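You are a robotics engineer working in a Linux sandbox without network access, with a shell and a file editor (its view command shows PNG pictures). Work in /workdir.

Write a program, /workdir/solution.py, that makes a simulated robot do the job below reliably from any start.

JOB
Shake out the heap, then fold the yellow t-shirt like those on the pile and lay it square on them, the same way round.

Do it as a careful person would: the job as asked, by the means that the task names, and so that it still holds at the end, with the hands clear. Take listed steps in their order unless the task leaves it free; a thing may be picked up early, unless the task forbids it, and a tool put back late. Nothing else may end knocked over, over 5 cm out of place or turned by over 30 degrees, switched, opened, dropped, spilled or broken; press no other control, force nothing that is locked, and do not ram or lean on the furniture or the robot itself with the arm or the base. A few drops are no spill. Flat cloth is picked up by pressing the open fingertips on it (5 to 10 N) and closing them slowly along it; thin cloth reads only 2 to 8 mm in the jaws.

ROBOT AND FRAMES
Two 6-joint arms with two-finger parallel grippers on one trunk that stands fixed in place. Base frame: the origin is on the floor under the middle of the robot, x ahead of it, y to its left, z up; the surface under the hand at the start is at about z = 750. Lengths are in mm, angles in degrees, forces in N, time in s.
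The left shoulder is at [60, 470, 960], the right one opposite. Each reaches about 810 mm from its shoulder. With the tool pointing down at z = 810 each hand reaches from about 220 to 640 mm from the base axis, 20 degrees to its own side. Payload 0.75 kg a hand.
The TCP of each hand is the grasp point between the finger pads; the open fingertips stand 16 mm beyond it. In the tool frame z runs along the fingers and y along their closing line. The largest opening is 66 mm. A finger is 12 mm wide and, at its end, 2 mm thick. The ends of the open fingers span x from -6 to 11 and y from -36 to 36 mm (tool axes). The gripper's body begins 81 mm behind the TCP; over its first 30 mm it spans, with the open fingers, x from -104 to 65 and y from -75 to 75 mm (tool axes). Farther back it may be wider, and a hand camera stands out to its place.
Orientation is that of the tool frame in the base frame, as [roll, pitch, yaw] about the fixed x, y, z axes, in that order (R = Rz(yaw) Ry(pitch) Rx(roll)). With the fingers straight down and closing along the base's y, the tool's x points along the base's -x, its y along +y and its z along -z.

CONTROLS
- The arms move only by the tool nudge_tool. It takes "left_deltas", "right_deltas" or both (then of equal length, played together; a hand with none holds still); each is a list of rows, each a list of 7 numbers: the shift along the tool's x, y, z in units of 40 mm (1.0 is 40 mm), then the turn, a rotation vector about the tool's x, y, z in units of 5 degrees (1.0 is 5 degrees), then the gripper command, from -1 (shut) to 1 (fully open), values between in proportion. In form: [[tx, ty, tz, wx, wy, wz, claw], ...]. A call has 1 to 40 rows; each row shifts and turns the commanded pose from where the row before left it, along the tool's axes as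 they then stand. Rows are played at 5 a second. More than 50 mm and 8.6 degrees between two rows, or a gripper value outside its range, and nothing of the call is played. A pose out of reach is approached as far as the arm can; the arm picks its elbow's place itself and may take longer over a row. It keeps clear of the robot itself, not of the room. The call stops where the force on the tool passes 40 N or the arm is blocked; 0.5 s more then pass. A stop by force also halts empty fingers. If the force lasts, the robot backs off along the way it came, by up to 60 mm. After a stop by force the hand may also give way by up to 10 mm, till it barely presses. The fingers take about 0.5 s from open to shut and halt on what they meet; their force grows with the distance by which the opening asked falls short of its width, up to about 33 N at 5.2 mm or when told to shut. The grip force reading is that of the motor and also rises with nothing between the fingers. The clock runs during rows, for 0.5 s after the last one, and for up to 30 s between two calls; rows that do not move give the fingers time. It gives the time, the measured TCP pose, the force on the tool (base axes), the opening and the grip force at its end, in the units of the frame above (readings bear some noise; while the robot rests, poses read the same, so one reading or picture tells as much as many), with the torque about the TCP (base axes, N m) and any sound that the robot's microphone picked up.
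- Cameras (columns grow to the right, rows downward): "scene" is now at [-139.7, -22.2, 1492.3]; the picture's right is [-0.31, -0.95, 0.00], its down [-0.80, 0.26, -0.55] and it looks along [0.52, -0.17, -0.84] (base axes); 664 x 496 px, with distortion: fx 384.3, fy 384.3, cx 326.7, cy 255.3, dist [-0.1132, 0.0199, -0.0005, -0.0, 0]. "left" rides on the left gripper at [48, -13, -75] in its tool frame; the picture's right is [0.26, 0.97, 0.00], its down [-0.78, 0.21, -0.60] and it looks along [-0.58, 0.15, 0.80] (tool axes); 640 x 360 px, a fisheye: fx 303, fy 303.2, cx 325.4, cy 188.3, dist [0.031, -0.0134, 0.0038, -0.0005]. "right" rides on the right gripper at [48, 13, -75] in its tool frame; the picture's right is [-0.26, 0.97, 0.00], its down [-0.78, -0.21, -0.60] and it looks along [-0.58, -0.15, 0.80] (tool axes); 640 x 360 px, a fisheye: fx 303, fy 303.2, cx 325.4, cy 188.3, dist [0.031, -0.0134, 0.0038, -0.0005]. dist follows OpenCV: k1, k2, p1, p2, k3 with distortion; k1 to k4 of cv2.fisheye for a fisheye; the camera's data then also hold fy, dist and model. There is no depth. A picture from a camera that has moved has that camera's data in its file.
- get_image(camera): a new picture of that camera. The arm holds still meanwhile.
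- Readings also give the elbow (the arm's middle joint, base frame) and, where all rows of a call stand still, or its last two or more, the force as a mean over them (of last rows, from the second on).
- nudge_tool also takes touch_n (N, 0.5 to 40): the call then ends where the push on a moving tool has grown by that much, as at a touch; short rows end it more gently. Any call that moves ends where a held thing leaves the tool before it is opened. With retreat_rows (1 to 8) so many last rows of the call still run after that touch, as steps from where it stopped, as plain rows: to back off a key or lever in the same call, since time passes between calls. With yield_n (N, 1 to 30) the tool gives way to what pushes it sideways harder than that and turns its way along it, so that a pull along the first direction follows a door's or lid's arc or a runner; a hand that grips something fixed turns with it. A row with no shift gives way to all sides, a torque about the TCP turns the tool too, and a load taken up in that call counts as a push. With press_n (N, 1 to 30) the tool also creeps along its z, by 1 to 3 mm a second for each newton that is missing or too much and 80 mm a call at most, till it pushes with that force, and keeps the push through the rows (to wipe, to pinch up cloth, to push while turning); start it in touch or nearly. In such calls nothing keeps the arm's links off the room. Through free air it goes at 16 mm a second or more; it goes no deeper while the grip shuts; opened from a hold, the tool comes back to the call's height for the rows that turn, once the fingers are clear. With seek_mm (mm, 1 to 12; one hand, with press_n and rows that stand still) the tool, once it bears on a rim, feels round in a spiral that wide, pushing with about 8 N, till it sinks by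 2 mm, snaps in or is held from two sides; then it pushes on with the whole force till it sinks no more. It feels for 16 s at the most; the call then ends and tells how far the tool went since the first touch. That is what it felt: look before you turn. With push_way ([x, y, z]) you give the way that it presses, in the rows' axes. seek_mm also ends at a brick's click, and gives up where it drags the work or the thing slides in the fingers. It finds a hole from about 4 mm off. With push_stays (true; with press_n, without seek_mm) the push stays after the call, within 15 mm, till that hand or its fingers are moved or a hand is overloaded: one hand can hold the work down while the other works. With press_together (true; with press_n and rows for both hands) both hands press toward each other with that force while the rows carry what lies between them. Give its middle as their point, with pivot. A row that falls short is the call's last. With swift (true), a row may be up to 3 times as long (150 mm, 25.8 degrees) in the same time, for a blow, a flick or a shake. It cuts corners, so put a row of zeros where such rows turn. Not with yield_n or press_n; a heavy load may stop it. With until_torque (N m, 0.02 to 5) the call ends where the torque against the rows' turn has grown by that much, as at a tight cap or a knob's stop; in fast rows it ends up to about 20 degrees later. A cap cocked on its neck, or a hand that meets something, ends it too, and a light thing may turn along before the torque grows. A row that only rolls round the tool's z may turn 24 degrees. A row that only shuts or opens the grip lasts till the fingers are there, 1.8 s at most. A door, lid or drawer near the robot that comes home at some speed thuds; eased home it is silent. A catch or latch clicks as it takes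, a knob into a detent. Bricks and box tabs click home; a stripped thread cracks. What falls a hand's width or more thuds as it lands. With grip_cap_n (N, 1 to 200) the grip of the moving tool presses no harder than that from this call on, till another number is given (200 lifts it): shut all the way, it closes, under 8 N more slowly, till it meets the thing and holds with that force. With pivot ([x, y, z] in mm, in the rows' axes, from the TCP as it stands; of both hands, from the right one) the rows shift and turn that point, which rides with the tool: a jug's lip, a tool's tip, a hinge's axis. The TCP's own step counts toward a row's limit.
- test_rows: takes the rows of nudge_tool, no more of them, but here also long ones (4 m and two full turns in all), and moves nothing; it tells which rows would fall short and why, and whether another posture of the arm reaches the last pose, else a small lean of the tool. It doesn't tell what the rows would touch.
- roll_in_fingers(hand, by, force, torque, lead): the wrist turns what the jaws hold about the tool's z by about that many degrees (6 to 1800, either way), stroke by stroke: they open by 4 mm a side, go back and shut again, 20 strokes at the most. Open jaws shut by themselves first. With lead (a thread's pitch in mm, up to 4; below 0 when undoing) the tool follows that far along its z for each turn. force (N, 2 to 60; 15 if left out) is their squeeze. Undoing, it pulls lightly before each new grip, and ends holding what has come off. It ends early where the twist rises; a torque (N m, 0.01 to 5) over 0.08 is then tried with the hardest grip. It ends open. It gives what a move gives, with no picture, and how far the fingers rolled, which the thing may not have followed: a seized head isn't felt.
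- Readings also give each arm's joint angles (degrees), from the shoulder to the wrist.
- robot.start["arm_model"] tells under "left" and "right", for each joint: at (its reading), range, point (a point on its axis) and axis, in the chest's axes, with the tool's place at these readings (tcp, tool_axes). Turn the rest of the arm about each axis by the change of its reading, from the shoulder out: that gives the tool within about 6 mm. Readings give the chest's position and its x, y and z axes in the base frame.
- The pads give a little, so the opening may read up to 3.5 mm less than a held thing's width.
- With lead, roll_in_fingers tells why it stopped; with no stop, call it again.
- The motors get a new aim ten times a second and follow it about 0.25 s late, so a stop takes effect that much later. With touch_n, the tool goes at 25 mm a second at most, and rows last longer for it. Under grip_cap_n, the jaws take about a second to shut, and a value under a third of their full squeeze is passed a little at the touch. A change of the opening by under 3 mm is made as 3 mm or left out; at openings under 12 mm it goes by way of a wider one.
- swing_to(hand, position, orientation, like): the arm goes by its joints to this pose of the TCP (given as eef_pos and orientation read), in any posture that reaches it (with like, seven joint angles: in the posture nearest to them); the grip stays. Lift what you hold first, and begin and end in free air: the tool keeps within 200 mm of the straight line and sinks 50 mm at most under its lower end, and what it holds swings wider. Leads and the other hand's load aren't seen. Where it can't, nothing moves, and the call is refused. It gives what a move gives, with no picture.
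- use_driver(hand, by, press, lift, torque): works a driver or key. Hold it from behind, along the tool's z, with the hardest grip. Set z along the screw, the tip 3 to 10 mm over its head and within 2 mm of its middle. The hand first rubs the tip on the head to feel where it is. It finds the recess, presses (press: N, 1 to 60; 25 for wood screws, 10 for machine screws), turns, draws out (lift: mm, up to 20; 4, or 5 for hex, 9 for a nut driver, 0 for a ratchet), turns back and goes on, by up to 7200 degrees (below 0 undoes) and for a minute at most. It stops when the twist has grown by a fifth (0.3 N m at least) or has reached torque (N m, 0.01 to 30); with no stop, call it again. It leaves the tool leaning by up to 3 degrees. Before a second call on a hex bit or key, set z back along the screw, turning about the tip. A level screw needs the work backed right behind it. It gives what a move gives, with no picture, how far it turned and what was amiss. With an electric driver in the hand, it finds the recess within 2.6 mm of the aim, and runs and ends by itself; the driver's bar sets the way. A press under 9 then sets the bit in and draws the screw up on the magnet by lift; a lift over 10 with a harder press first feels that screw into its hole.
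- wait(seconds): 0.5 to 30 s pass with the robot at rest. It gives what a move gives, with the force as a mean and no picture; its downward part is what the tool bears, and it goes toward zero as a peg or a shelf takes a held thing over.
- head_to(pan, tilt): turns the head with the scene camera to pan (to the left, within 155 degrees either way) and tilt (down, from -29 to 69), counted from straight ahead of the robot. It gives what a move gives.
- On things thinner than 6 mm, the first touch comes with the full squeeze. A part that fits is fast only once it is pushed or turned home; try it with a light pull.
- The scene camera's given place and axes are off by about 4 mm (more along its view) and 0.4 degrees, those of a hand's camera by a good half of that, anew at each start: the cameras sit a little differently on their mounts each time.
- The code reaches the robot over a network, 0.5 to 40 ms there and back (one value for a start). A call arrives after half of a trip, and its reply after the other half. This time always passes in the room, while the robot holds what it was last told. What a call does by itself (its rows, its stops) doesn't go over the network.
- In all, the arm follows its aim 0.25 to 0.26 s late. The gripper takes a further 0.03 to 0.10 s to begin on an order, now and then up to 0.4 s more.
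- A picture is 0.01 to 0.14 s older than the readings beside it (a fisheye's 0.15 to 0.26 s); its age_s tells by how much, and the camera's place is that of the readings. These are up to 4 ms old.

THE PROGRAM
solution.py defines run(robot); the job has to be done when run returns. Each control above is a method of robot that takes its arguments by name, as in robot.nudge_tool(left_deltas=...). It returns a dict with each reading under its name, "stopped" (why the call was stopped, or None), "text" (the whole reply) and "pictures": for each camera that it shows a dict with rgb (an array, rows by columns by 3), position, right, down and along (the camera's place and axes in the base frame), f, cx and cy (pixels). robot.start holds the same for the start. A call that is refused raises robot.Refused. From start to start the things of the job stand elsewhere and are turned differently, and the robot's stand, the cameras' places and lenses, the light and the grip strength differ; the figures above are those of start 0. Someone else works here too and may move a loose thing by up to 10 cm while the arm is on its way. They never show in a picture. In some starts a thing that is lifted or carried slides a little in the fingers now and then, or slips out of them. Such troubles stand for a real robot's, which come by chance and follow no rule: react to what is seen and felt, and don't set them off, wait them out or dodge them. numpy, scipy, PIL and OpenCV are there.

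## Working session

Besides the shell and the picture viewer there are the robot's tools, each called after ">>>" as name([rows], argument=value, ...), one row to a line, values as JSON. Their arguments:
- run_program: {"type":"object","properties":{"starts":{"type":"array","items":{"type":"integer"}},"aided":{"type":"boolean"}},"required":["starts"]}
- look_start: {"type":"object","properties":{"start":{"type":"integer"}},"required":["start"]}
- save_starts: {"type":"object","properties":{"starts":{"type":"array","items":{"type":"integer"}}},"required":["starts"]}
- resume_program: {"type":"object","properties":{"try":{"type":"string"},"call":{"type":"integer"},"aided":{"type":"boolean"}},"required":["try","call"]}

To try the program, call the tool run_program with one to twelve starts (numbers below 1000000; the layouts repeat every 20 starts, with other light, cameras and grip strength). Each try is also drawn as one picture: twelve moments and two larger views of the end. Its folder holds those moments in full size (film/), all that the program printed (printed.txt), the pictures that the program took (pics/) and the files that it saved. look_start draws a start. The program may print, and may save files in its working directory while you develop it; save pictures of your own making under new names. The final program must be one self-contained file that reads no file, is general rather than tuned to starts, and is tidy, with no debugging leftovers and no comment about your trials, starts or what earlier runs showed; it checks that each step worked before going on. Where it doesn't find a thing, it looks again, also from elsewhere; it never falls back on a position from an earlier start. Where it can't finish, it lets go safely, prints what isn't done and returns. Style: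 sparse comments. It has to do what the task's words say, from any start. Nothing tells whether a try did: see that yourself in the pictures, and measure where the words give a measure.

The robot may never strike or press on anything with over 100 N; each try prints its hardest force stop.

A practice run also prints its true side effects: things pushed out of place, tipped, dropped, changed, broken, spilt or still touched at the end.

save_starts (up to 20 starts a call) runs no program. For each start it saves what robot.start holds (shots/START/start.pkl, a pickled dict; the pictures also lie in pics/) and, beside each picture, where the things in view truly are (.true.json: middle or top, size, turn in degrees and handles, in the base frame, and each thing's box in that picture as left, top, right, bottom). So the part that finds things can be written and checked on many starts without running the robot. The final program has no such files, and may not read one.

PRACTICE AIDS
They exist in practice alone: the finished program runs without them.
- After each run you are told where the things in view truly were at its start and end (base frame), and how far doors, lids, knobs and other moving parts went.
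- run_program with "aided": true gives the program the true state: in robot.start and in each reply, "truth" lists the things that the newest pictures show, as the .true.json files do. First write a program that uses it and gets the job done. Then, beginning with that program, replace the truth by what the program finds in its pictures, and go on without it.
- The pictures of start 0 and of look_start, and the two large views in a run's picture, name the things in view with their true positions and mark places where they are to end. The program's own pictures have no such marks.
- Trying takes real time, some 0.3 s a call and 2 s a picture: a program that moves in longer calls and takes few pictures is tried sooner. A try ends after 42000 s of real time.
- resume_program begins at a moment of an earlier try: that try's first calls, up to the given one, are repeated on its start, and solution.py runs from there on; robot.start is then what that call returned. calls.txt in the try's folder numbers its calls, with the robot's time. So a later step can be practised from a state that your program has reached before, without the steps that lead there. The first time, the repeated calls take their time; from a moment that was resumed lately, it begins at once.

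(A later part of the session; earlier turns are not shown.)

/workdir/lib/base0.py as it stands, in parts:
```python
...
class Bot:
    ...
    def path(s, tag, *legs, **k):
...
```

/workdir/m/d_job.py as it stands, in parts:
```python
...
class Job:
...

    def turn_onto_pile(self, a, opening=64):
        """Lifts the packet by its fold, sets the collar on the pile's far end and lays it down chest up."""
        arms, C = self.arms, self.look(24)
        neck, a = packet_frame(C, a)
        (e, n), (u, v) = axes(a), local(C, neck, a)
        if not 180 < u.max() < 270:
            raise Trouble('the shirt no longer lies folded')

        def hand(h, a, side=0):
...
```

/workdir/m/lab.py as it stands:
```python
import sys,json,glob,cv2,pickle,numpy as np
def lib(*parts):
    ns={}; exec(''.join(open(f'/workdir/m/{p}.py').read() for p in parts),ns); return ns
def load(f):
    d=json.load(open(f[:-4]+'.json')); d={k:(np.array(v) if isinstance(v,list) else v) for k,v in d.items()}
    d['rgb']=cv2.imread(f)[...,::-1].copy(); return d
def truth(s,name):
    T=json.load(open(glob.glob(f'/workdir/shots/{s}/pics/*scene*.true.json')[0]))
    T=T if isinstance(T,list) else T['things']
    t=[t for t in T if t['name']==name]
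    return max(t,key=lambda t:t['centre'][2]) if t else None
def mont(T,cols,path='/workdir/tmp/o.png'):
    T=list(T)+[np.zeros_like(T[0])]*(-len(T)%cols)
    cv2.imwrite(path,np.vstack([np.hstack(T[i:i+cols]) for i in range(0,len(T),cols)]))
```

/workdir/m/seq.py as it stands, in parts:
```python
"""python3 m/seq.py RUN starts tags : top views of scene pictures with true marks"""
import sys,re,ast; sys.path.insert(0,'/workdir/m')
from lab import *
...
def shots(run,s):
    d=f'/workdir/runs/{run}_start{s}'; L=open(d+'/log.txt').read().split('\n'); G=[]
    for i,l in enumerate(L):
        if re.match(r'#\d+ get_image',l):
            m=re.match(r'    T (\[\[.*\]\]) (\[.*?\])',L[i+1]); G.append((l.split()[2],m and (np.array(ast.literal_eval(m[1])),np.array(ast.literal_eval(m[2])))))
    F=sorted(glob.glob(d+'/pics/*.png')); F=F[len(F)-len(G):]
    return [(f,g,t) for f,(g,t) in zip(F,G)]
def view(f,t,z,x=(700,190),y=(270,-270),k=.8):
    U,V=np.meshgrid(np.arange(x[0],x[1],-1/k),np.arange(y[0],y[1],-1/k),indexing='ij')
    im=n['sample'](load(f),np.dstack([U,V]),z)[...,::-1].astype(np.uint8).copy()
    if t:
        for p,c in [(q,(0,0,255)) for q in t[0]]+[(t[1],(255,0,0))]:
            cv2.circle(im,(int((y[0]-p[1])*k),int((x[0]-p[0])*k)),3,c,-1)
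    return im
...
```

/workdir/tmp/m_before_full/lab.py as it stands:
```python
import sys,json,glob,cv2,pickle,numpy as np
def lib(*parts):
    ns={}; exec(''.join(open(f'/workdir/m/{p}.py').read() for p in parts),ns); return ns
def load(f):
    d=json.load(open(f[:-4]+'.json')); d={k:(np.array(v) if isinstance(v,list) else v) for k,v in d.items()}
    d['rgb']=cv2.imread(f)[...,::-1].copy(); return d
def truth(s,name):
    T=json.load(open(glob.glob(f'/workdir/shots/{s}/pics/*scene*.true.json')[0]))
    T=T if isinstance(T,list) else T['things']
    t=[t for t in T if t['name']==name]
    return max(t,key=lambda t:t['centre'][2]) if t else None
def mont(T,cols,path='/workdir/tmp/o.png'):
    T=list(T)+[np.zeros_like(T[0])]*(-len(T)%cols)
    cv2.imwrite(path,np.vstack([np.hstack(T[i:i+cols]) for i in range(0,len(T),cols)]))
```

View /workdir/tmp/o.png

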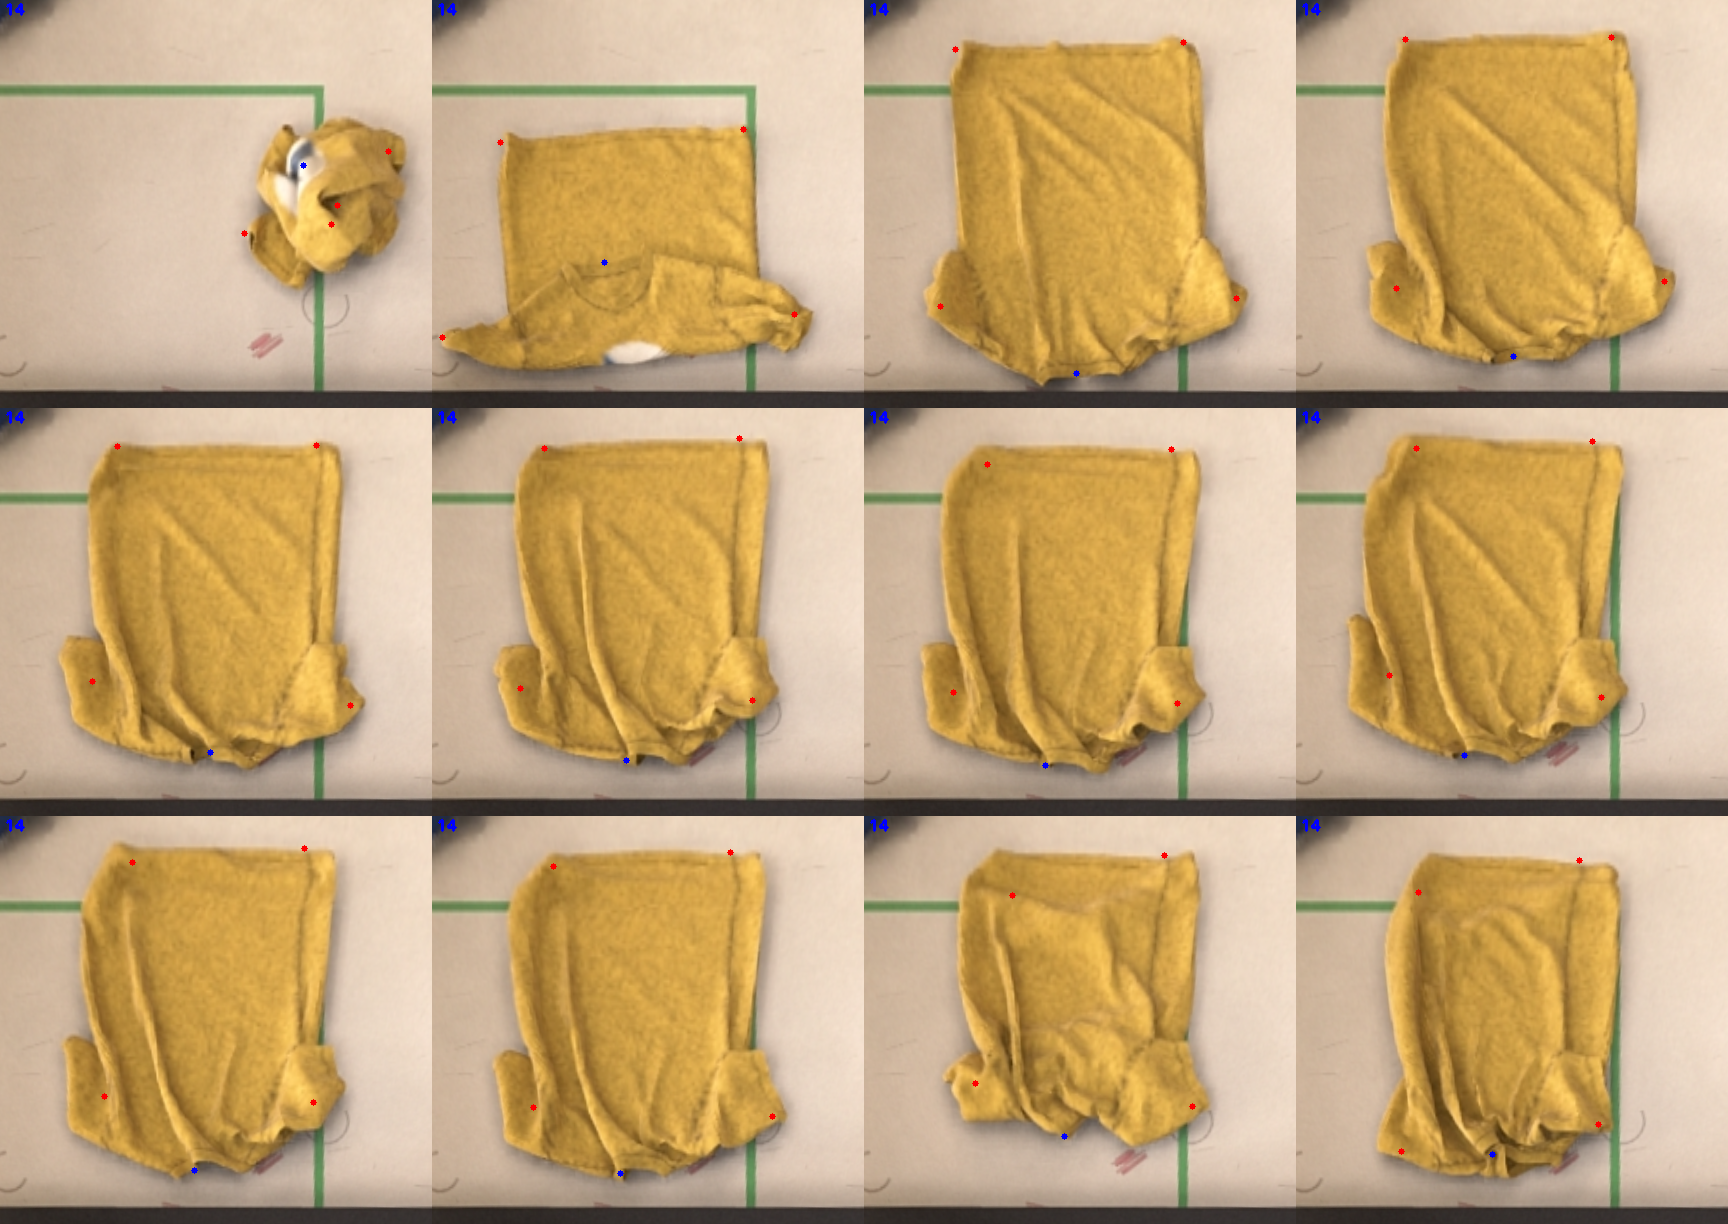

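```bash
cd /workdir; cat > m/all.py <<'E'
"""python3 m/all.py RUN start tag [first count]: top views of every scene picture whose tag matches"""
import sys,re; sys.path.insert(0,'/workdir/m')
from seq import *
S=[q for q in shots(sys.argv[1],sys.argv[2]) if re.search(sys.argv[3],q[1]) and q[1].endswith('.s')]
a=int(sys.argv[4]) if len(sys.argv)>4 else 0; b=int(sys.argv[5]) if len(sys.argv)>5 else 18
T=[]
for i,q in list(enumerate(S))[a:a+b]:
    im=view(q[0],q[2],756,x=(760,190),y=(330,-330),k=.5); cv2.putText(im,f'{i} '+q[1].split('<')[-1][:-2],(4,14),0,.5,(255,0,0),1); T.append(im)
mont(T,6)
E
python3 m/all.py 036 0 'make_room' 2 12; cp tmp/o.png tmp/o1.png; python3 m/all.py 036 4 'make_room' 3 6;  cp tmp/o.png tmp/o2.png; python3 m/all.py 036 9 'make_room' 3 12; cp tmp/o.png tmp/o3.png;  python3 m/all.py 036 19 'make_room' 3 12; python3 -c "
import cv2,numpy as np
cv2.imwrite('tmp/o.png',np.vstack([cv2.imread(f'tmp/{f}.png') for f in ('o1','o2','o3','o')]))"
```

```text
(no output)
```

View /workdir/tmp/o.png

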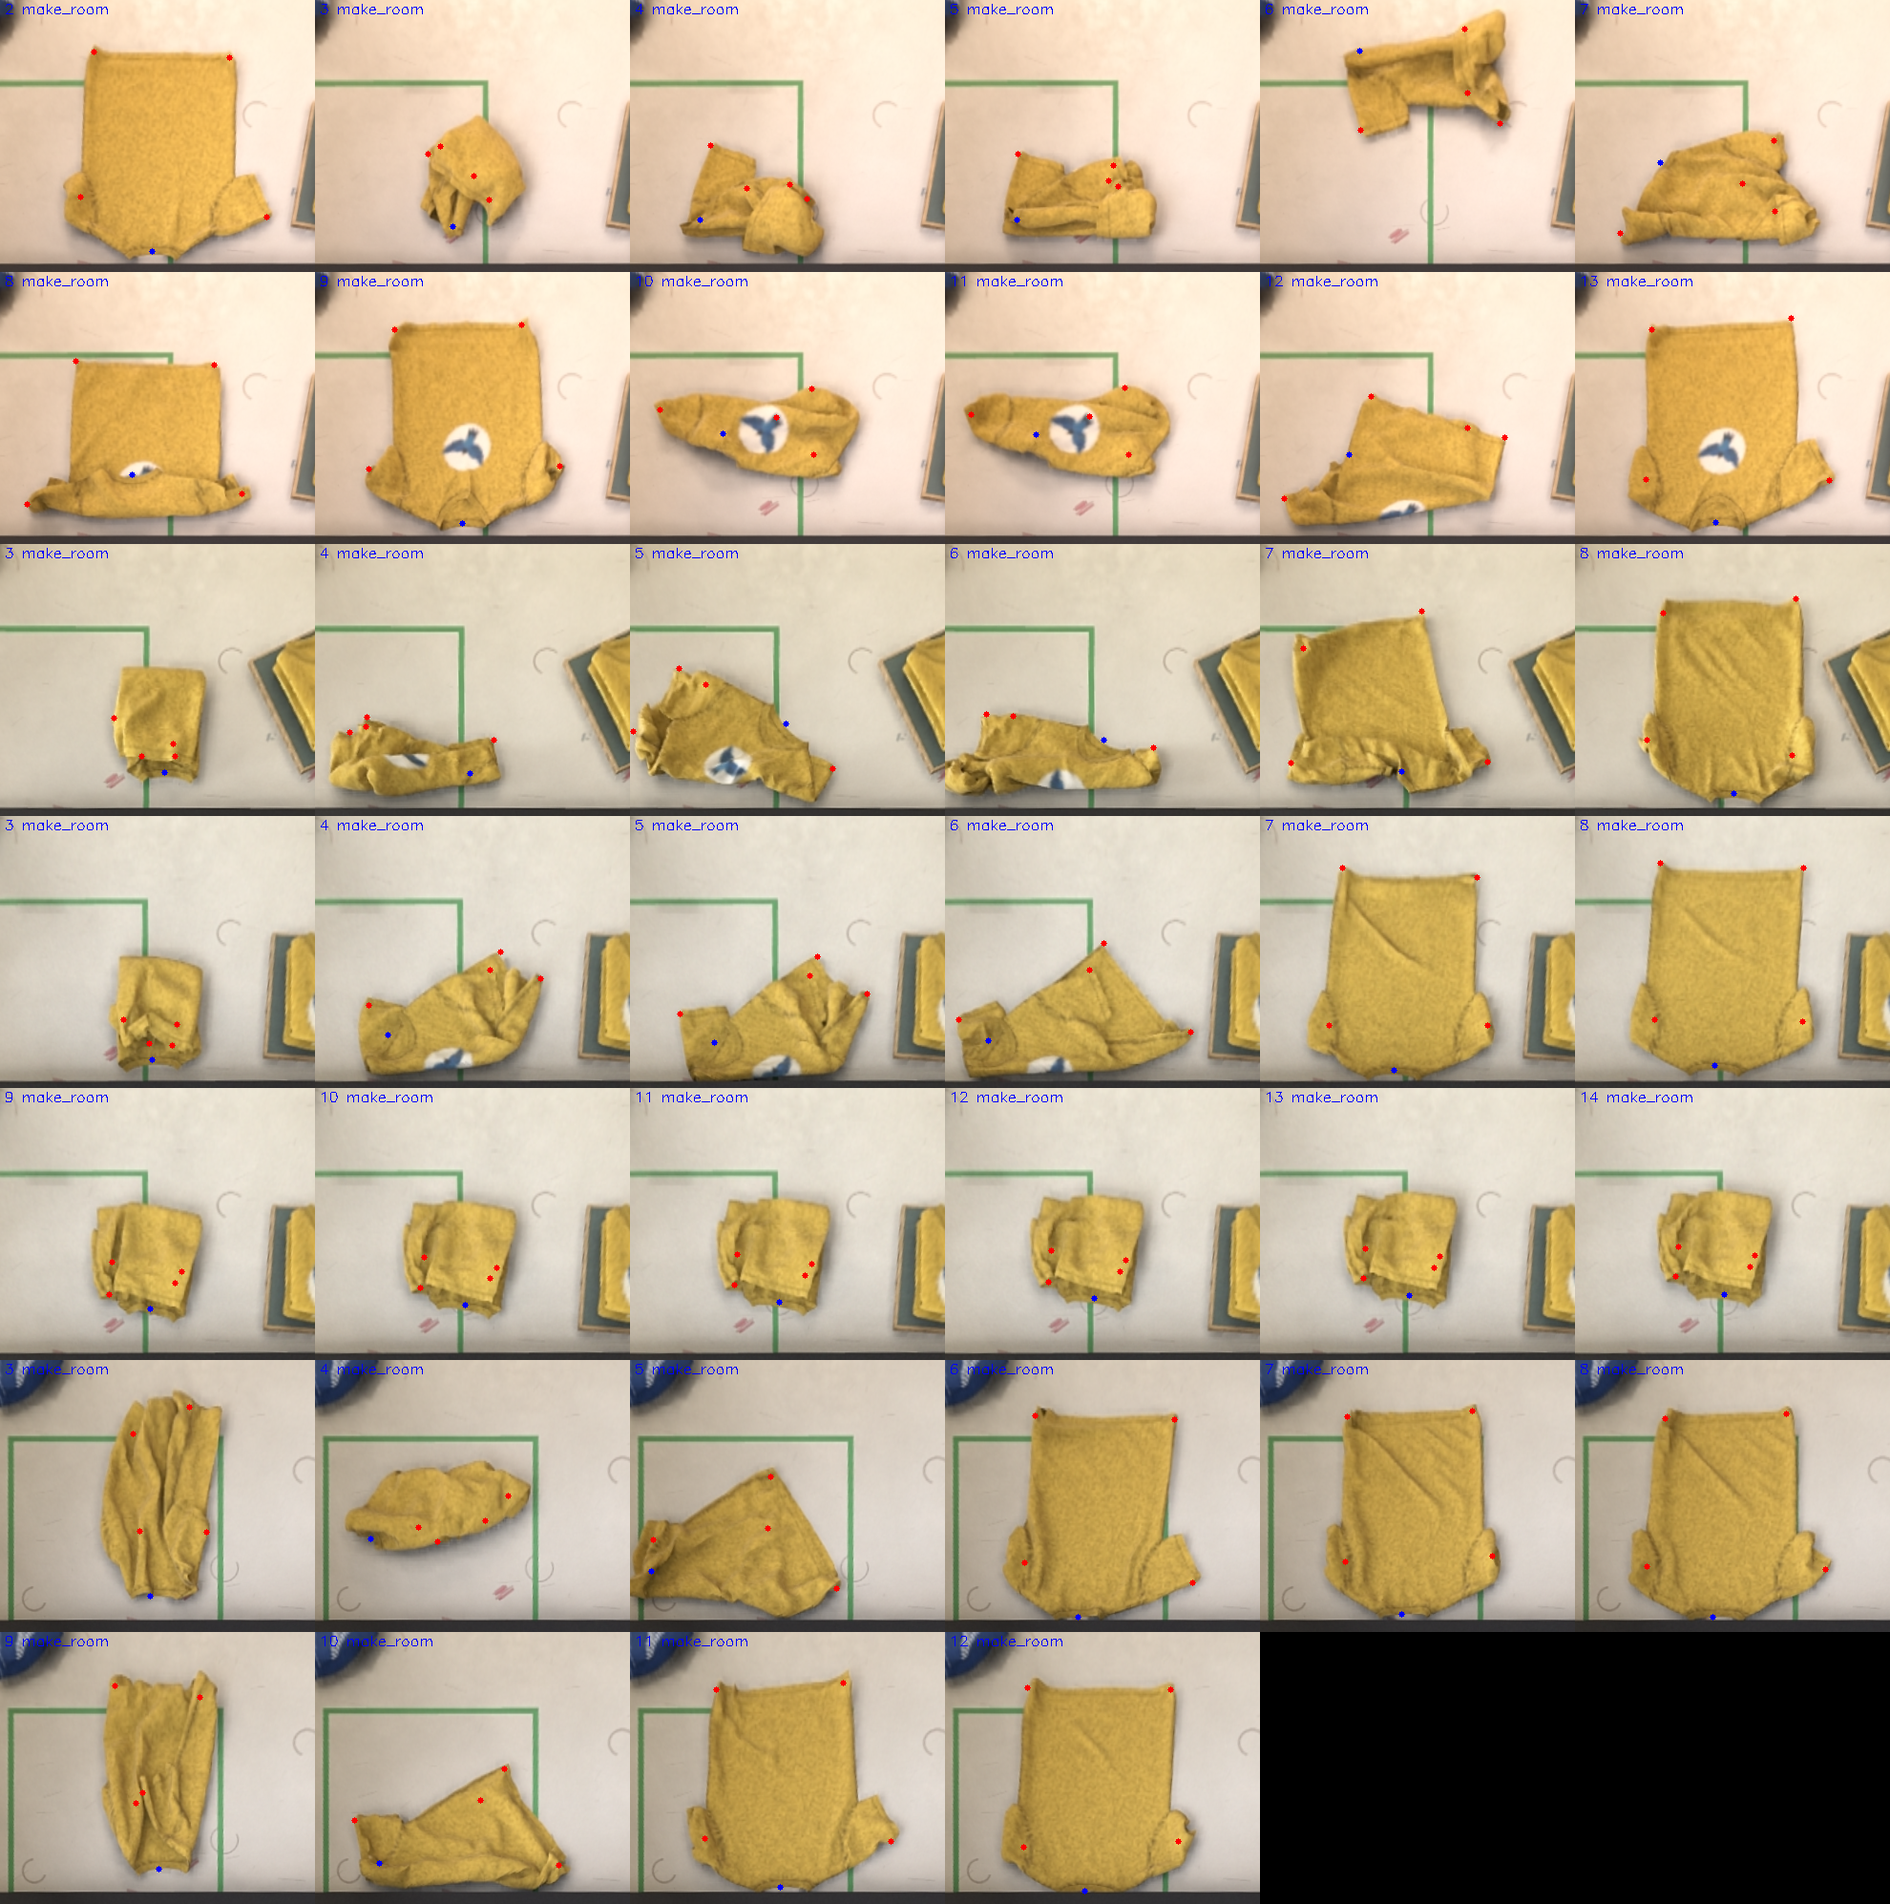

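```bash
cd /workdir; awk '/^Trying again: the fold is not neat/{f=1} f' runs/036_start4/log.txt | grep -v "^    T \|TEXT stops\|^  File\|^    [a-z~^]\{3\}\|^Traceback" | cut -c1-150 | head -90
```

```text
Trying again: the fold is not neat
#89 get_image look<shake_by_collar<twice.s dt 1 22:42 clock None stop None
#90 nudge_tool hover<take_tips<shake_by_collar dt 7 22:42 clock 116.4 stop None
    l [296, 48, 805] lag [3, -1, 5] F [2, -2, 2] w 48.8 q [-1, 20, 1]
    r [298, -62, 805] lag [4, 2, 5] F [2, 2, 3] w 48.4 q [-1, 20, 1]
#91 get_image take_tips<shake_by_collar<twice.l dt 2 22:42 clock None stop None
   tip left [285.2  44. ] [286.4  52.5]
#92 get_image take_tips<shake_by_collar<twice.r dt 2 22:42 clock None stop None
   tip right [287.3 -60. ] [281.8 -59.1]
#93 nudge_tool pinch<take<take_tips dt 13 22:43 clock 117.7 stop None
    l [302, 51, 755] lag [4, 3, 4] F [-4, 10, 12] w 27.8 q [-15, 14, 13]
    r [297, -57, 755] lag [3, -2, 3] F [-2, -6, 5] w 27.6 q [-16, 15, 16]
#94 nudge_tool press<pinch<take dt 17 22:43 clock 118.4 stop None
    r [297, -56, 754] lag [4, -1, 5] F [-2, -6, 8] w 27.6 q [-16, 14, 16]
#95 nudge_tool press<pinch<take dt 17 22:43 clock 119.2 stop None
    r [298, -56, 754] lag [4, 0, 7] F [-3, -8, 13] w 27.6 q [-16, 14, 16]
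#96 nudge_tool pinch<take<take_tips dt 32 22:44 clock 120.4 stop None
    l [301, 49, 755] lag [3, 1, 6] F [-5, 11, 14] w 15.8 q [-16, 14, 14]
    r [297, -52, 754] lag [4, 4, 9] F [-3, -7, 12] w 15.6 q [-18, 14, 18]
#97 nudge_tool pinch<take<take_tips dt 24 22:44 clock 121.4 stop None
    l [302, 45, 756] lag [4, -3, 10] F [-4, 7, 12] w 1.2 q [-14, 13, 13]
    r [299, -50, 755] lag [5, 5, 12] F [-2, -6, 12] w 1.6 q [-19, 13, 19]
#98 nudge_tool pinch<take<take_tips dt 19 22:44 clock 122.1 stop None
    l [302, 45, 756] lag [4, -3, 8] F [-4, 6, 9] w 1.2 q [-14, 13, 13]
    r [299, -50, 755] lag [5, 5, 10] F [-3, -5, 10] w 1.6 q [-19, 13, 19]
#99 nudge_tool take_tips<shake_by_collar<twice dt 35 22:45 clock 123.7 stop stopped in row 2 (left hand): the held thing left the tool; the commanded 
    TEXT stopped in row 2 (left hand): the held thing left the tool; the commanded pose is now the measured one
    l [298, 54, 826] lag [-1, 6, -12] F [-1, -1, 0] w 0.4 q [-7, 26, 6]
    r [293, -61, 825] lag [0, -6, -10] F [-1, -3, 0] w 1.6 q [-10, 27, 10]
#100 nudge_tool take_tips<shake_by_collar<twice dt 17 22:45 clock 124.4 stop None
    l [297, 54, 827] lag [-1, 6, -11] F [-1, 0, -6] w 0.4 q [-7, 26, 6]
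    r [293, -59, 825] lag [-1, -4, -9] F [0, 2, -5] w 1.6 q [-9, 26, 9]
Trying again: the cloth slipped from a hand
<run_path>.Trouble: the cloth slipped from a hand

#101 nudge_tool withdraw<set_down<twice dt 21 22:46 clock 125.4 stop None
    l [299, 53, 832] lag [0, 5, -10] F [0, 0, -5] w 32.0 q [-7, 27, 6]
    r [291, -59, 828] lag [-2, -3, -10] F [0, 0, -5] w 31.6 q [-8, 27, 8]
#102 nudge_tool withdraw<set_down<twice dt 7 22:46 clock 126.5 stop None
    l [280, 83, 960] lag [1, 4, -8] F [-1, 0, -5] w 32.0 q [-5, 47, 3]
#103 nudge_tool withdraw<set_down<twice dt 2 22:46 clock 127.7 stop None
    r [276, -89, 955] lag [2, -3, -10] F [-1, 0, -4] w 31.6 q [-5, 47, 5]
#104 swing_to park<withdraw<set_down dt 5 22:46 clock 129.8 stop None
    l [291, 500, 1026] lag [12, 420, 58] F [6, 0, 3] w 32.0 q [0, 88, -17]
#105 swing_to park<withdraw<set_down dt 4 22:46 clock 131.9 stop None
    r [291, -499, 1026] lag [17, -413, 61] F [7, 1, 2] w 31.6 q [0, 87, -17]
#106 nudge_tool park<withdraw<set_down dt 2 22:46 clock 132.8 stop None
    l [290, 499, 1027] lag [0, -1, -3] F [7, 0, 3] w 46.0 q [0, 88, -17]
    r [290, -499, 1026] lag [0, 1, -4] F [4, 1, 2] w 45.6 q [0, 88, -17]
#107 get_image look<shake_by_collar<twice.s dt 1 22:46 clock None stop None
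#108 nudge_tool hover<take_tips<shake_by_collar dt 7 22:46 clock 136.1 stop None
    l [297, 60, 794] lag [24, 27, -8] F [2, 18, 3] w 49.2 q [0, 48, 2]
    r [300, -101, 793] lag [23, -28, -8] F [2, -19, 3] w 48.6 q [0, 35, 2]
#109 get_image take_tips<shake_by_collar<twice.l dt 2 22:46 clock None stop None
   tip left [263.  34.] [266.1  39.5]
#110 get_image take_tips<shake_by_collar<twice.r dt 2 22:46 clock None stop None
   tip right [267.2 -72. ] [263.6 -72.7]
#111 nudge_tool pinch<take<take_tips dt 37 22:47 clock 137.6 stop stopped in row 3 (right hand): the force on the tool passed its limit at 48 N (the r
    TEXT stopped in row 3 (right hand): the force on the tool passed its limit at 48 N (the readings are from after the stop) (hand on the other arm);
    l [305, 63, 753] lag [27, 28, 2] F [0, 2, 2] w 28.0 q [-4, 44, 6]
    r [293, -98, 752] lag [17, -29, 1] F [-2, -3, 3] w 27.4 q [8, 30, -4]
#112 nudge_tool press<pinch<take dt 21 22:47 clock 138.4 stop None
    l [305, 63, 753] lag [1, -1, 4] F [-1, 1, 4] w 28.0 q [-4, 44, 6]
    r [293, -98, 752] lag [0, 1, 3] F [-2, -1, 5] w 27.6 q [8, 30, -4]
#113 nudge_tool press<pinch<take dt 23 22:47 clock 139.2 stop None
    l [306, 62, 753] lag [2, -2, 6] F [1, 0, 8] w 28.0 q [-4, 44, 6]
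    r [293, -98, 752] lag [1, 1, 5] F [0, -3, 8] w 27.4 q [8, 30, -4]
#114 nudge_tool pinch<take<take_tips dt 36 22:48 clock 140.5 stop None
    l [307, 61, 753] lag [3, -4, 8] F [-2, 2, 7] w 16.0 q [-5, 43, 6]
    r [296, -96, 752] lag [4, 2, 7] F [0, -1, 8] w 16.4 q [8, 29, -4]
#115 nudge_tool press<pinch<take dt 20 22:48 clock 141.2 stop None
    l [307, 60, 753] lag [3, -5, 10] F [0, 0, 9] w 16.2 q [-4, 43, 6]
#116 nudge_tool pinch<take<take_tips dt 27 22:49 clock 142.2 stop None
    l [308, 59, 752] lag [4, -6, 12] F [0, 1, 11] w 2.0 q [-5, 42, 6]
    r [298, -98, 751] lag [6, 1, 9] F [0, -2, 14] w 0.0 q [7, 29, -4]
#117 nudge_tool pinch<take<take_tips dt 22 22:49 clock 142.9 stop None
    l [308, 58, 752] lag [4, -7, 10] F [0, 0, 10] w 2.0 q [-5, 42, 6]
    r [298, -98, 751] lag [6, 1, 7] F [-1, -1, 10] w 0.0 q [7, 29, -4]
   RETRY ['right']
#118 nudge_tool take<take_tips<shake_by_collar dt 29 22:50 clock 143.9 stop None
    r [291, -102, 780] lag [-2, -3, -8] F [2, 1, -5] w 28.4 q [6, 35, -3]
#119 nudge_tool pinch<take<take_tips dt 44 22:50 clock 145.3 stop None
    r [298, -59, 774] lag [15, 7, 23] F [-7, -20, 22] w 28.4 q [-7, 28, 7]
#120 nudge_tool pinch<take<take_tips dt 41 22:51 clock 146.5 stop None
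    r [298, -57, 774] lag [15, 8, 25] F [-8, -19, 23] w 16.4 q [-7, 27, 7]
#121 nudge_tool pinch<take<take_tips dt 34 22:52 clock 147.5 stop None
    r [299, -56, 774] lag [16, 9, 28] F [-8, -20, 24] w 0.0 q [-7, 27, 7]
#122 nudge_tool pinch<take<take_tips dt 24 22:52 clock 148.2 stop None
    r [299, -55, 774] lag [16, 10, 26] F [-7, -17, 22] w 0.0 q [-7, 27, 7]
   RETRY ['right']
```

```bash
cd /workdir; awk '/^hem 0 0 area 44.8/{f=1} f' runs/036_start9/log.txt | grep -v "^    T \|TEXT stops\|^  File\|^    [a-z~^]\{3\}\|^Traceback" | cut -c1-150 | head -60
```

```text
hem 0 0 area 44.8
#331 nudge_tool hover<take_tips<hang_by_ends dt 6 23:51 clock 406.1 stop None
    l [496, 74, 796] lag [-1, 4, -5] F [2, -2, 2] w 48.6 q [0, 53, 0]
    r [295, -57, 799] lag [0, -3, -2] F [0, 2, 3] w 48.8 q [0, 36, 0]
#332 get_image take_tips<hang_by_ends<spread.l dt 1 23:51 clock None stop None
   tip left [510.1  70. ] [516.2  57.5]
#333 get_image take_tips<hang_by_ends<spread.r dt 1 23:51 clock None stop None
   tip right [290.8 -53.7] [289.  -54.1]
#334 nudge_tool pinch<take<take_tips dt 12 23:51 clock 407.2 stop None
    l [507, 51, 757] lag [-1, -2, 6] F [-9, 8, 14] w 35.6 q [4, 52, -2]
    r [295, -54, 752] lag [-1, -6, 0] F [-4, -9, 17] w 35.6 q [-6, 30, 6]
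#335 nudge_tool pinch<take<take_tips dt 20 23:51 clock 408.2 stop None
    l [508, 46, 758] lag [0, -7, 9] F [0, -2, 14] w 15.0 q [4, 51, -2]
    r [289, -49, 751] lag [-7, -1, 2] F [-8, -12, 18] w 15.8 q [-7, 30, 7]
#336 nudge_tool pinch<take<take_tips dt 25 23:52 clock 409.1 stop None
    l [509, 45, 758] lag [1, -8, 12] F [2, -3, 15] w 6.2 q [4, 51, -2]
    r [282, -45, 751] lag [-14, 4, 5] F [-10, -10, 22] w 0.0 q [-6, 30, 7]
#337 nudge_tool pinch<take<take_tips dt 17 23:52 clock 409.8 stop None
    l [509, 45, 758] lag [1, -8, 10] F [4, -4, 14] w 6.2 q [4, 51, -2]
    r [282, -45, 751] lag [-14, 4, 3] F [-9, -9, 19] w 0.0 q [-6, 30, 7]
   RETRY ['right']
#338 nudge_tool take<take_tips<hang_by_ends dt 21 23:52 clock 410.8 stop None
    r [292, -59, 773] lag [-4, -11, -19] F [1, -1, -5] w 36.1 q [-6, 35, 6]
#339 nudge_tool pinch<take<take_tips dt 24 23:53 clock 411.9 stop None
    r [299, -52, 753] lag [-3, -8, 0] F [-6, -14, 19] w 35.6 q [-14, 32, 13]
#340 nudge_tool pinch<take<take_tips dt 21 23:53 clock 412.8 stop None
    r [293, -47, 752] lag [-9, -3, 3] F [-10, -15, 22] w 16.3 q [-14, 32, 14]
#341 nudge_tool pinch<take<take_tips dt 19 23:53 clock 413.8 stop None
    r [287, -42, 752] lag [-15, 2, 6] F [-13, -14, 26] w 0.0 q [-14, 32, 14]
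#342 nudge_tool pinch<take<take_tips dt 17 23:54 clock 414.5 stop None
    r [287, -42, 752] lag [-15, 2, 4] F [-12, -12, 21] w 0.0 q [-14, 32, 14]
   RETRY ['right']
#343 nudge_tool take<take_tips<hang_by_ends dt 19 23:54 clock 415.4 stop None
    r [299, -55, 773] lag [-4, -11, -19] F [1, 0, -5] w 36.3 q [-12, 36, 11]
#344 nudge_tool pinch<take<take_tips dt 21 23:54 clock 416.6 stop None
    r [307, -48, 755] lag [-1, -10, 1] F [-7, -14, 20] w 35.4 q [-21, 35, 19]
#345 nudge_tool pinch<take<take_tips dt 19 23:55 clock 417.5 stop None
    r [301, -43, 753] lag [-7, -4, 4] F [-10, -13, 24] w 15.6 q [-22, 35, 20]
#346 nudge_tool pinch<take<take_tips dt 20 23:55 clock 418.4 stop None
    r [296, -39, 752] lag [-12, 0, 6] F [-12, -14, 24] w 0.0 q [-21, 34, 20]
#347 nudge_tool pinch<take<take_tips dt 15 23:55 clock 419.1 stop None
    r [296, -39, 752] lag [-12, 0, 4] F [-11, -14, 22] w 0.0 q [-21, 34, 20]
   RETRY ['right']
#348 nudge_tool take<take_tips<hang_by_ends dt 19 23:56 clock 420.1 stop None
    r [304, -51, 772] lag [-5, -12, -20] F [0, -1, -5] w 35.9 q [-19, 38, 17]
Trying again: the fingers caught no cloth
<run_path>.Trouble: the fingers caught no cloth

#349 nudge_tool withdraw<set_down<spread dt 19 23:56 clock 421.0 stop None
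    l [512, 49, 758] lag [4, -5, 6] F [3, -3, 10] w 32.1 q [4, 51, -2]
    r [304, -50, 776] lag [-4, -11, -20] F [1, 1, -5] w 31.9 q [-19, 39, 17]
#350 nudge_tool withdraw<set_down<spread dt 15 23:56 clock 422.1 stop None
    l [484, 77, 858] lag [-3, 1, -22] F [10, -11, -1] w 32.3 q [4, 62, -2]
#351 nudge_tool withdraw<set_down<spread dt 2 23:56 clock 423.3 stop None
    r [288, -69, 907] lag [1, -7, -17] F [0, 0, -4] w 31.9 q [-15, 56, 11]
#352 nudge_tool park<withdraw<set_down dt 2 23:56 clock 424.6 stop None
    l [294, 502, 1026] lag [4, 2, -4] F [5, 2, 2] w 46.4 q [0, 87, -18]
    r [287, -500, 1024] lag [-3, 0, -6] F [-5, 0, -4] w 46.0 q [0, 88, -17]
#353 get_image survey<slide_board<make_room.s dt 2 23:56 clock None stop None
board [ 377. -351.   -4.] true [ 382. -352.   -4.]
```

```bash
cd /workdir; python3 m/seq.py 036 0,1,2,3,5,7,9,15,18,19 fold_side:0:754:240 fold_side:1:756:200 tuck_in:0:758:150 packet_is:0:765:130
```

```text
(no output)
```

View /workdir/tmp/o.png

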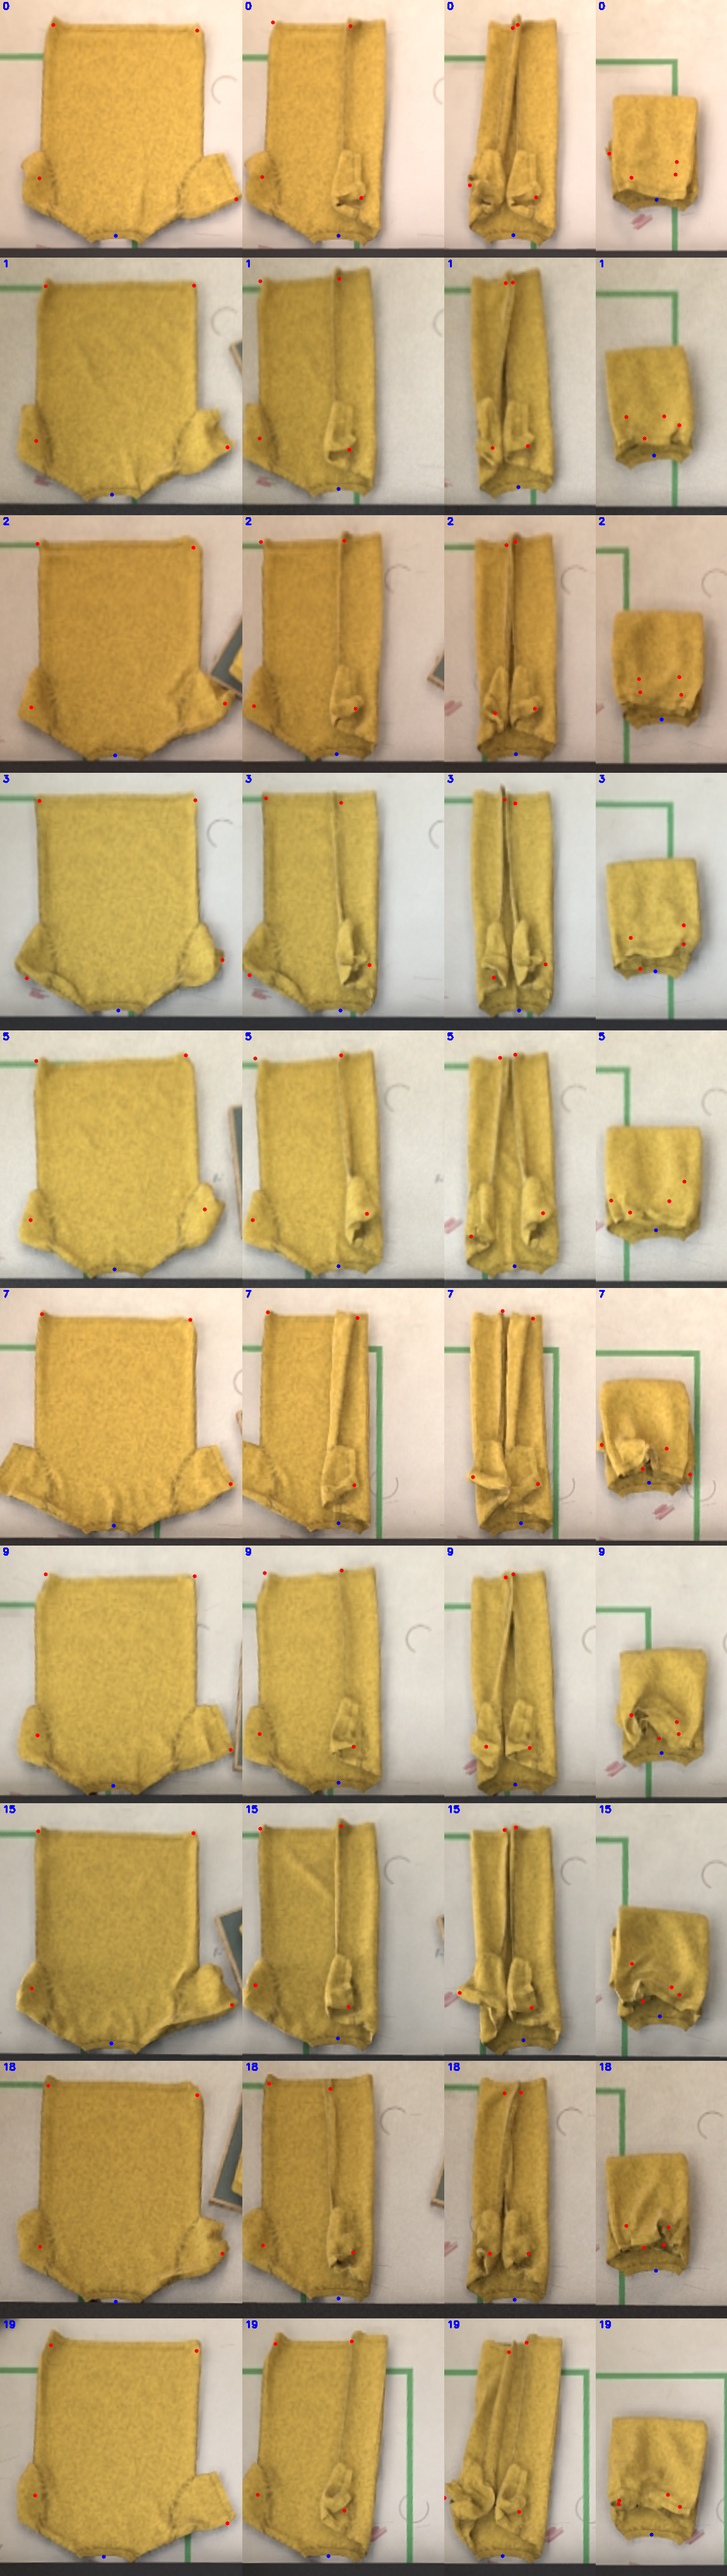

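```bash
cd /workdir; python3 m/seq.py 036 15,19,4 tuck_in:1:758:150 tuck_in:2:758:150 tuck_in:3:758:150 tuck_in:4:758:150 fold_half:0:758:150 fold_half:1:758:150 fold_half:2:765:150 packet_is:0:765:150; grep -A45 "^tuck left 122" runs/036_start15/log.txt | grep -v "^    T " | cut -c1-140
```

```text
tuck left 122.3 -310
#75 nudge_tool hover<line_up<turn_in dt 5 22:34 clock 99.9 stop None
    l [333, 117, 854] lag [1, 0, 4] F [1, -1, 4] w 33.8 q [0, 62, 54]
#76 get_image line_up<turn_in<tuck_in.l dt 1 22:34 clock None stop None
   align left [-5.   6.   0.6 -0.2  0.1  0.7]
#77 nudge_tool pinch<take<turn_in dt 10 22:35 clock 101.2 stop None
    l [337, 108, 755] lag [1, -3, 4] F [0, -1, 2] w 33.8 q [1, 47, 53]
#78 nudge_tool press<pinch<take dt 13 22:35 clock 102.0 stop None
    l [338, 108, 753] lag [2, -4, 5] F [1, -1, 4] w 33.6 q [1, 46, 53]
#79 nudge_tool press<pinch<take dt 18 22:35 clock 102.7 stop None
    l [338, 107, 753] lag [3, -5, 7] F [-1, 0, 7] w 33.4 q [1, 46, 53]
#80 nudge_tool press<pinch<take dt 16 22:35 clock 103.4 stop None
    l [338, 107, 753] lag [3, -6, 9] F [-1, -1, 8] w 33.4 q [1, 46, 53]
#81 nudge_tool press<pinch<take dt 15 22:36 clock 104.2 stop None
    l [339, 106, 752] lag [4, -7, 10] F [0, 0, 10] w 33.4 q [1, 46, 53]
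#82 nudge_tool pinch<take<turn_in dt 22 22:36 clock 105.1 stop None
    l [339, 104, 752] lag [4, -9, 12] F [0, -1, 12] w 14.8 q [1, 45, 53]
#83 nudge_tool pinch<take<turn_in dt 21 22:36 clock 106.0 stop None
    l [339, 103, 753] lag [4, -10, 15] F [-2, 0, 16] w 2.9 q [2, 45, 52]
#84 nudge_tool pinch<take<turn_in dt 18 22:37 clock 106.8 stop None
    l [339, 103, 753] lag [4, -10, 13] F [-1, 0, 14] w 2.9 q [2, 45, 52]
#85 nudge_tool turn_in<tuck_in<twice dt 28 22:37 clock 108.1 stop None
    l [339, 61, 770] lag [1, 4, 2] F [-5, 10, 2] w 2.7 q [0, 58, 57]
#86 nudge_tool turn_in<tuck_in<twice dt 38 22:38 clock 110.0 stop None
    l [338, 32, 839] lag [-1, 3, -14] F [1, 1, -4] w 21.8 q [0, 73, 59]
#87 nudge_tool park<turn_in<tuck_in dt 18 22:38 clock 111.4 stop None
    l [281, 495, 1022] lag [-9, -5, -8] F [0, 1, -5] w 45.8 q [1, 87, -17]
    r [288, -502, 1022] lag [-2, -2, -8] F [1, 1, -1] w 46.0 q [0, 87, -18]
#88 get_image look<edge<tuck_in.s dt 1 22:38 clock None stop None
measure 1.4 [87, 71, 87, 75, 84, 72, 120, 76, 102, 79, 78, 84]
tuck left 120.8 -300
#89 nudge_tool hover<line_up<turn_in dt 5 22:38 clock 114.2 stop None
    l [344, 117, 856] lag [3, 0, 6] F [1, -2, 2] w 33.8 q [0, 63, 52]
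#90 get_image line_up<turn_in<tuck_in.l dt 1 22:38 clock None stop None
   align left [-3.1  4.6  0.4  0.2  0.4  0.7]
#91 nudge_tool pinch<take<turn_in dt 11 22:38 clock 115.6 stop None
    l [347, 109, 758] lag [2, -3, 6] F [1, -1, 3] w 33.8 q [1, 47, 52]
#92 nudge_tool press<pinch<take dt 14 22:39 clock 116.3 stop None
    l [347, 109, 755] lag [3, -4, 7] F [0, -2, 3] w 33.8 q [1, 46, 52]
#93 nudge_tool press<pinch<take dt 16 22:39 clock 117.0 stop None
    l [347, 109, 753] lag [3, -5, 7] F [0, -2, 4] w 33.8 q [1, 46, 52]
#94 nudge_tool press<pinch<take dt 27 22:39 clock 118.3 stop None
    l [348, 108, 752] lag [4, -6, 10] F [-1, 1, 8] w 30.8 q [2, 45, 52]
#95 nudge_tool pinch<take<turn_in dt 22 22:40 clock 119.2 stop None
    l [348, 106, 752] lag [5, -8, 12] F [-1, -1, 13] w 15.8 q [2, 45, 52]
```

View /workdir/tmp/o.png

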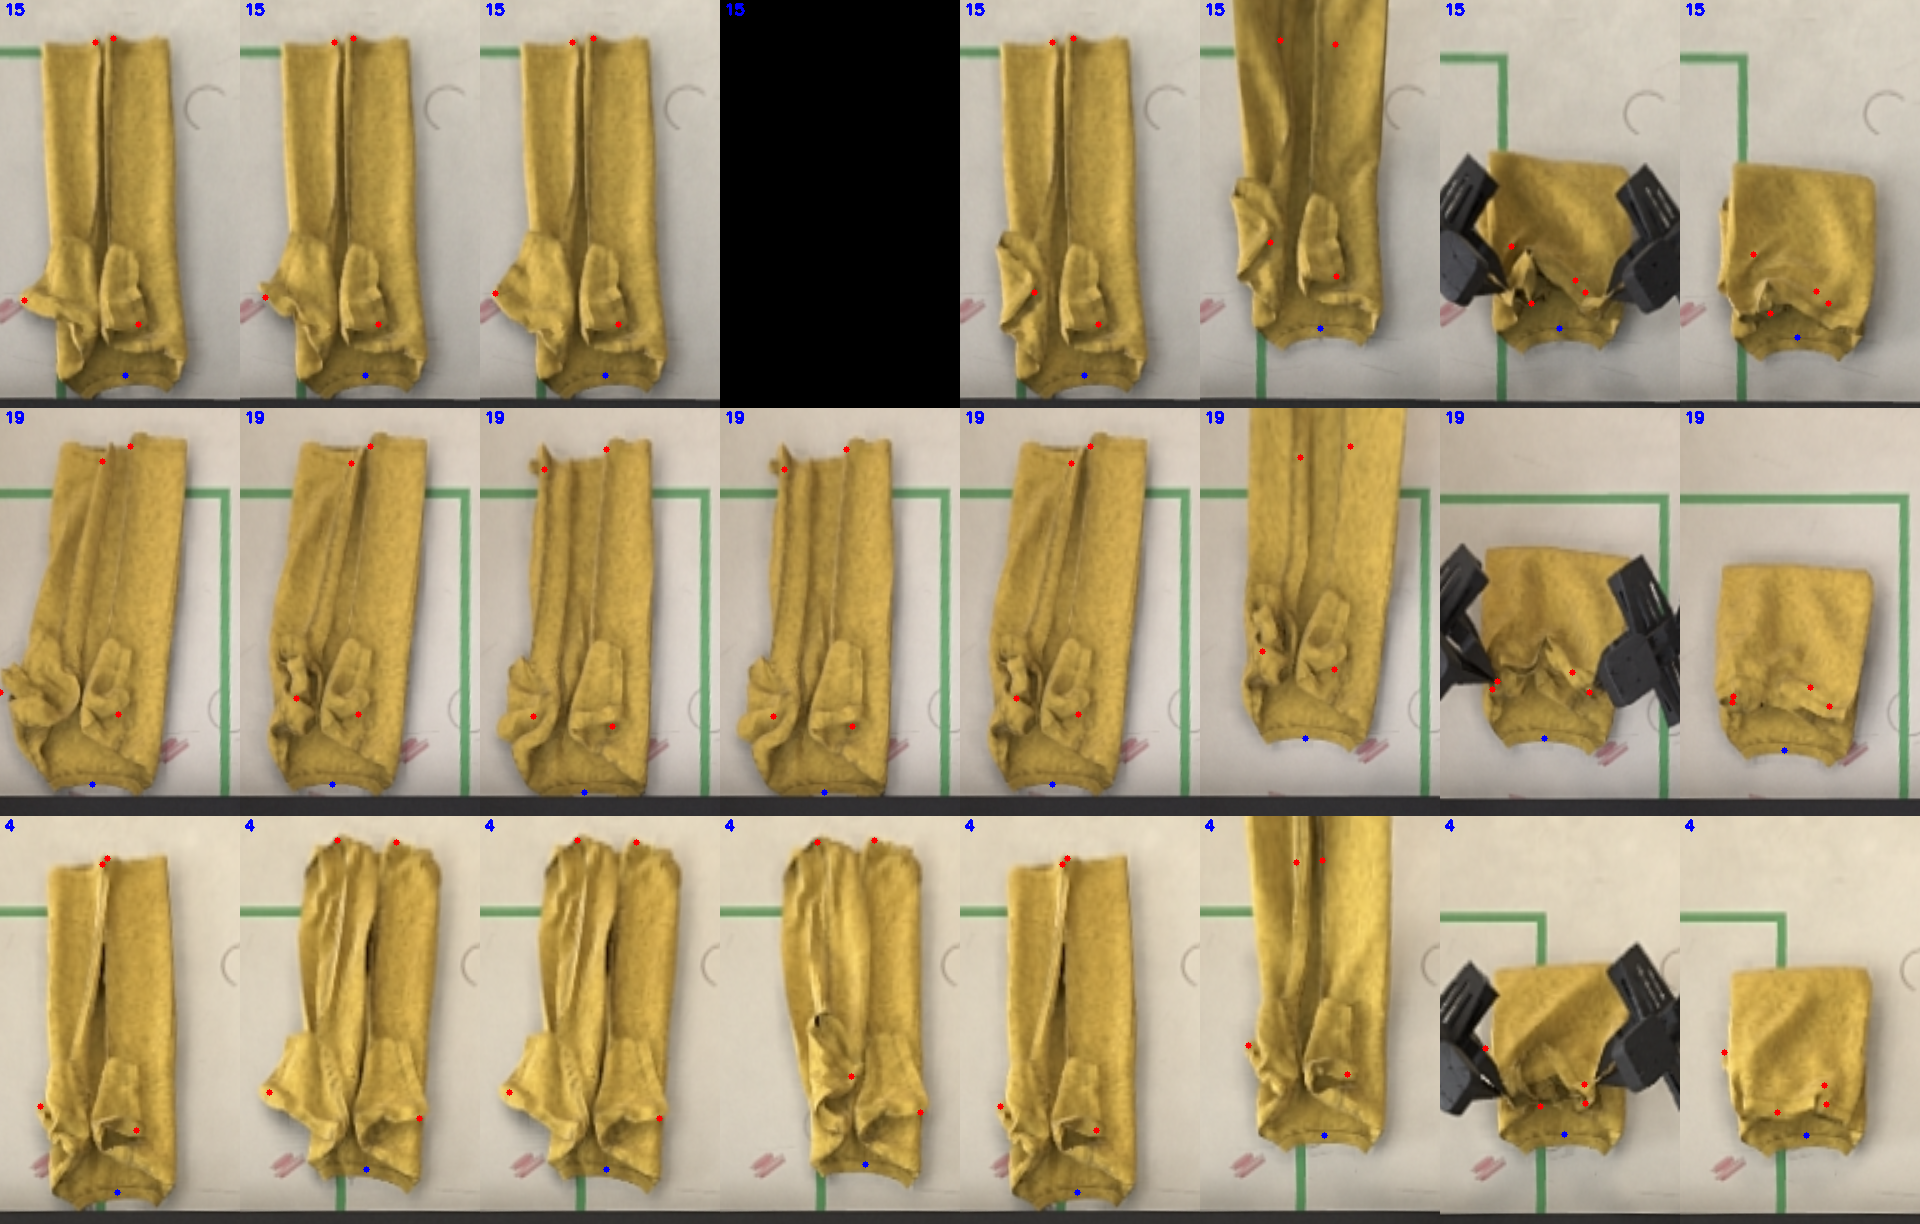

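```bash
cd /workdir; cat > m/lay.py <<'E'
import sys,re; sys.path.insert(0,'/workdir/m')
from seq import *
T=[]
for s in sys.argv[2].split(','):
    S=shots(sys.argv[1],s); I=[i for i,q in enumerate(S) if q[1].startswith('turn_onto_pile') and q[1].endswith('.s')][-2:]
    for i in I+[I[-1]+1]:
        im=cv2.imread(S[i][0])[60:360,270:570]; im=cv2.resize(im,None,fx=1.1,fy=1.1,interpolation=cv2.INTER_CUBIC); cv2.putText(im,s,(4,14),0,.5,(255,0,0),2); T.append(im)
mont(T,6)
E
python3 m/lay.py 036 1,2,3,4,5,7,15,18
```

```text
(no output)
```

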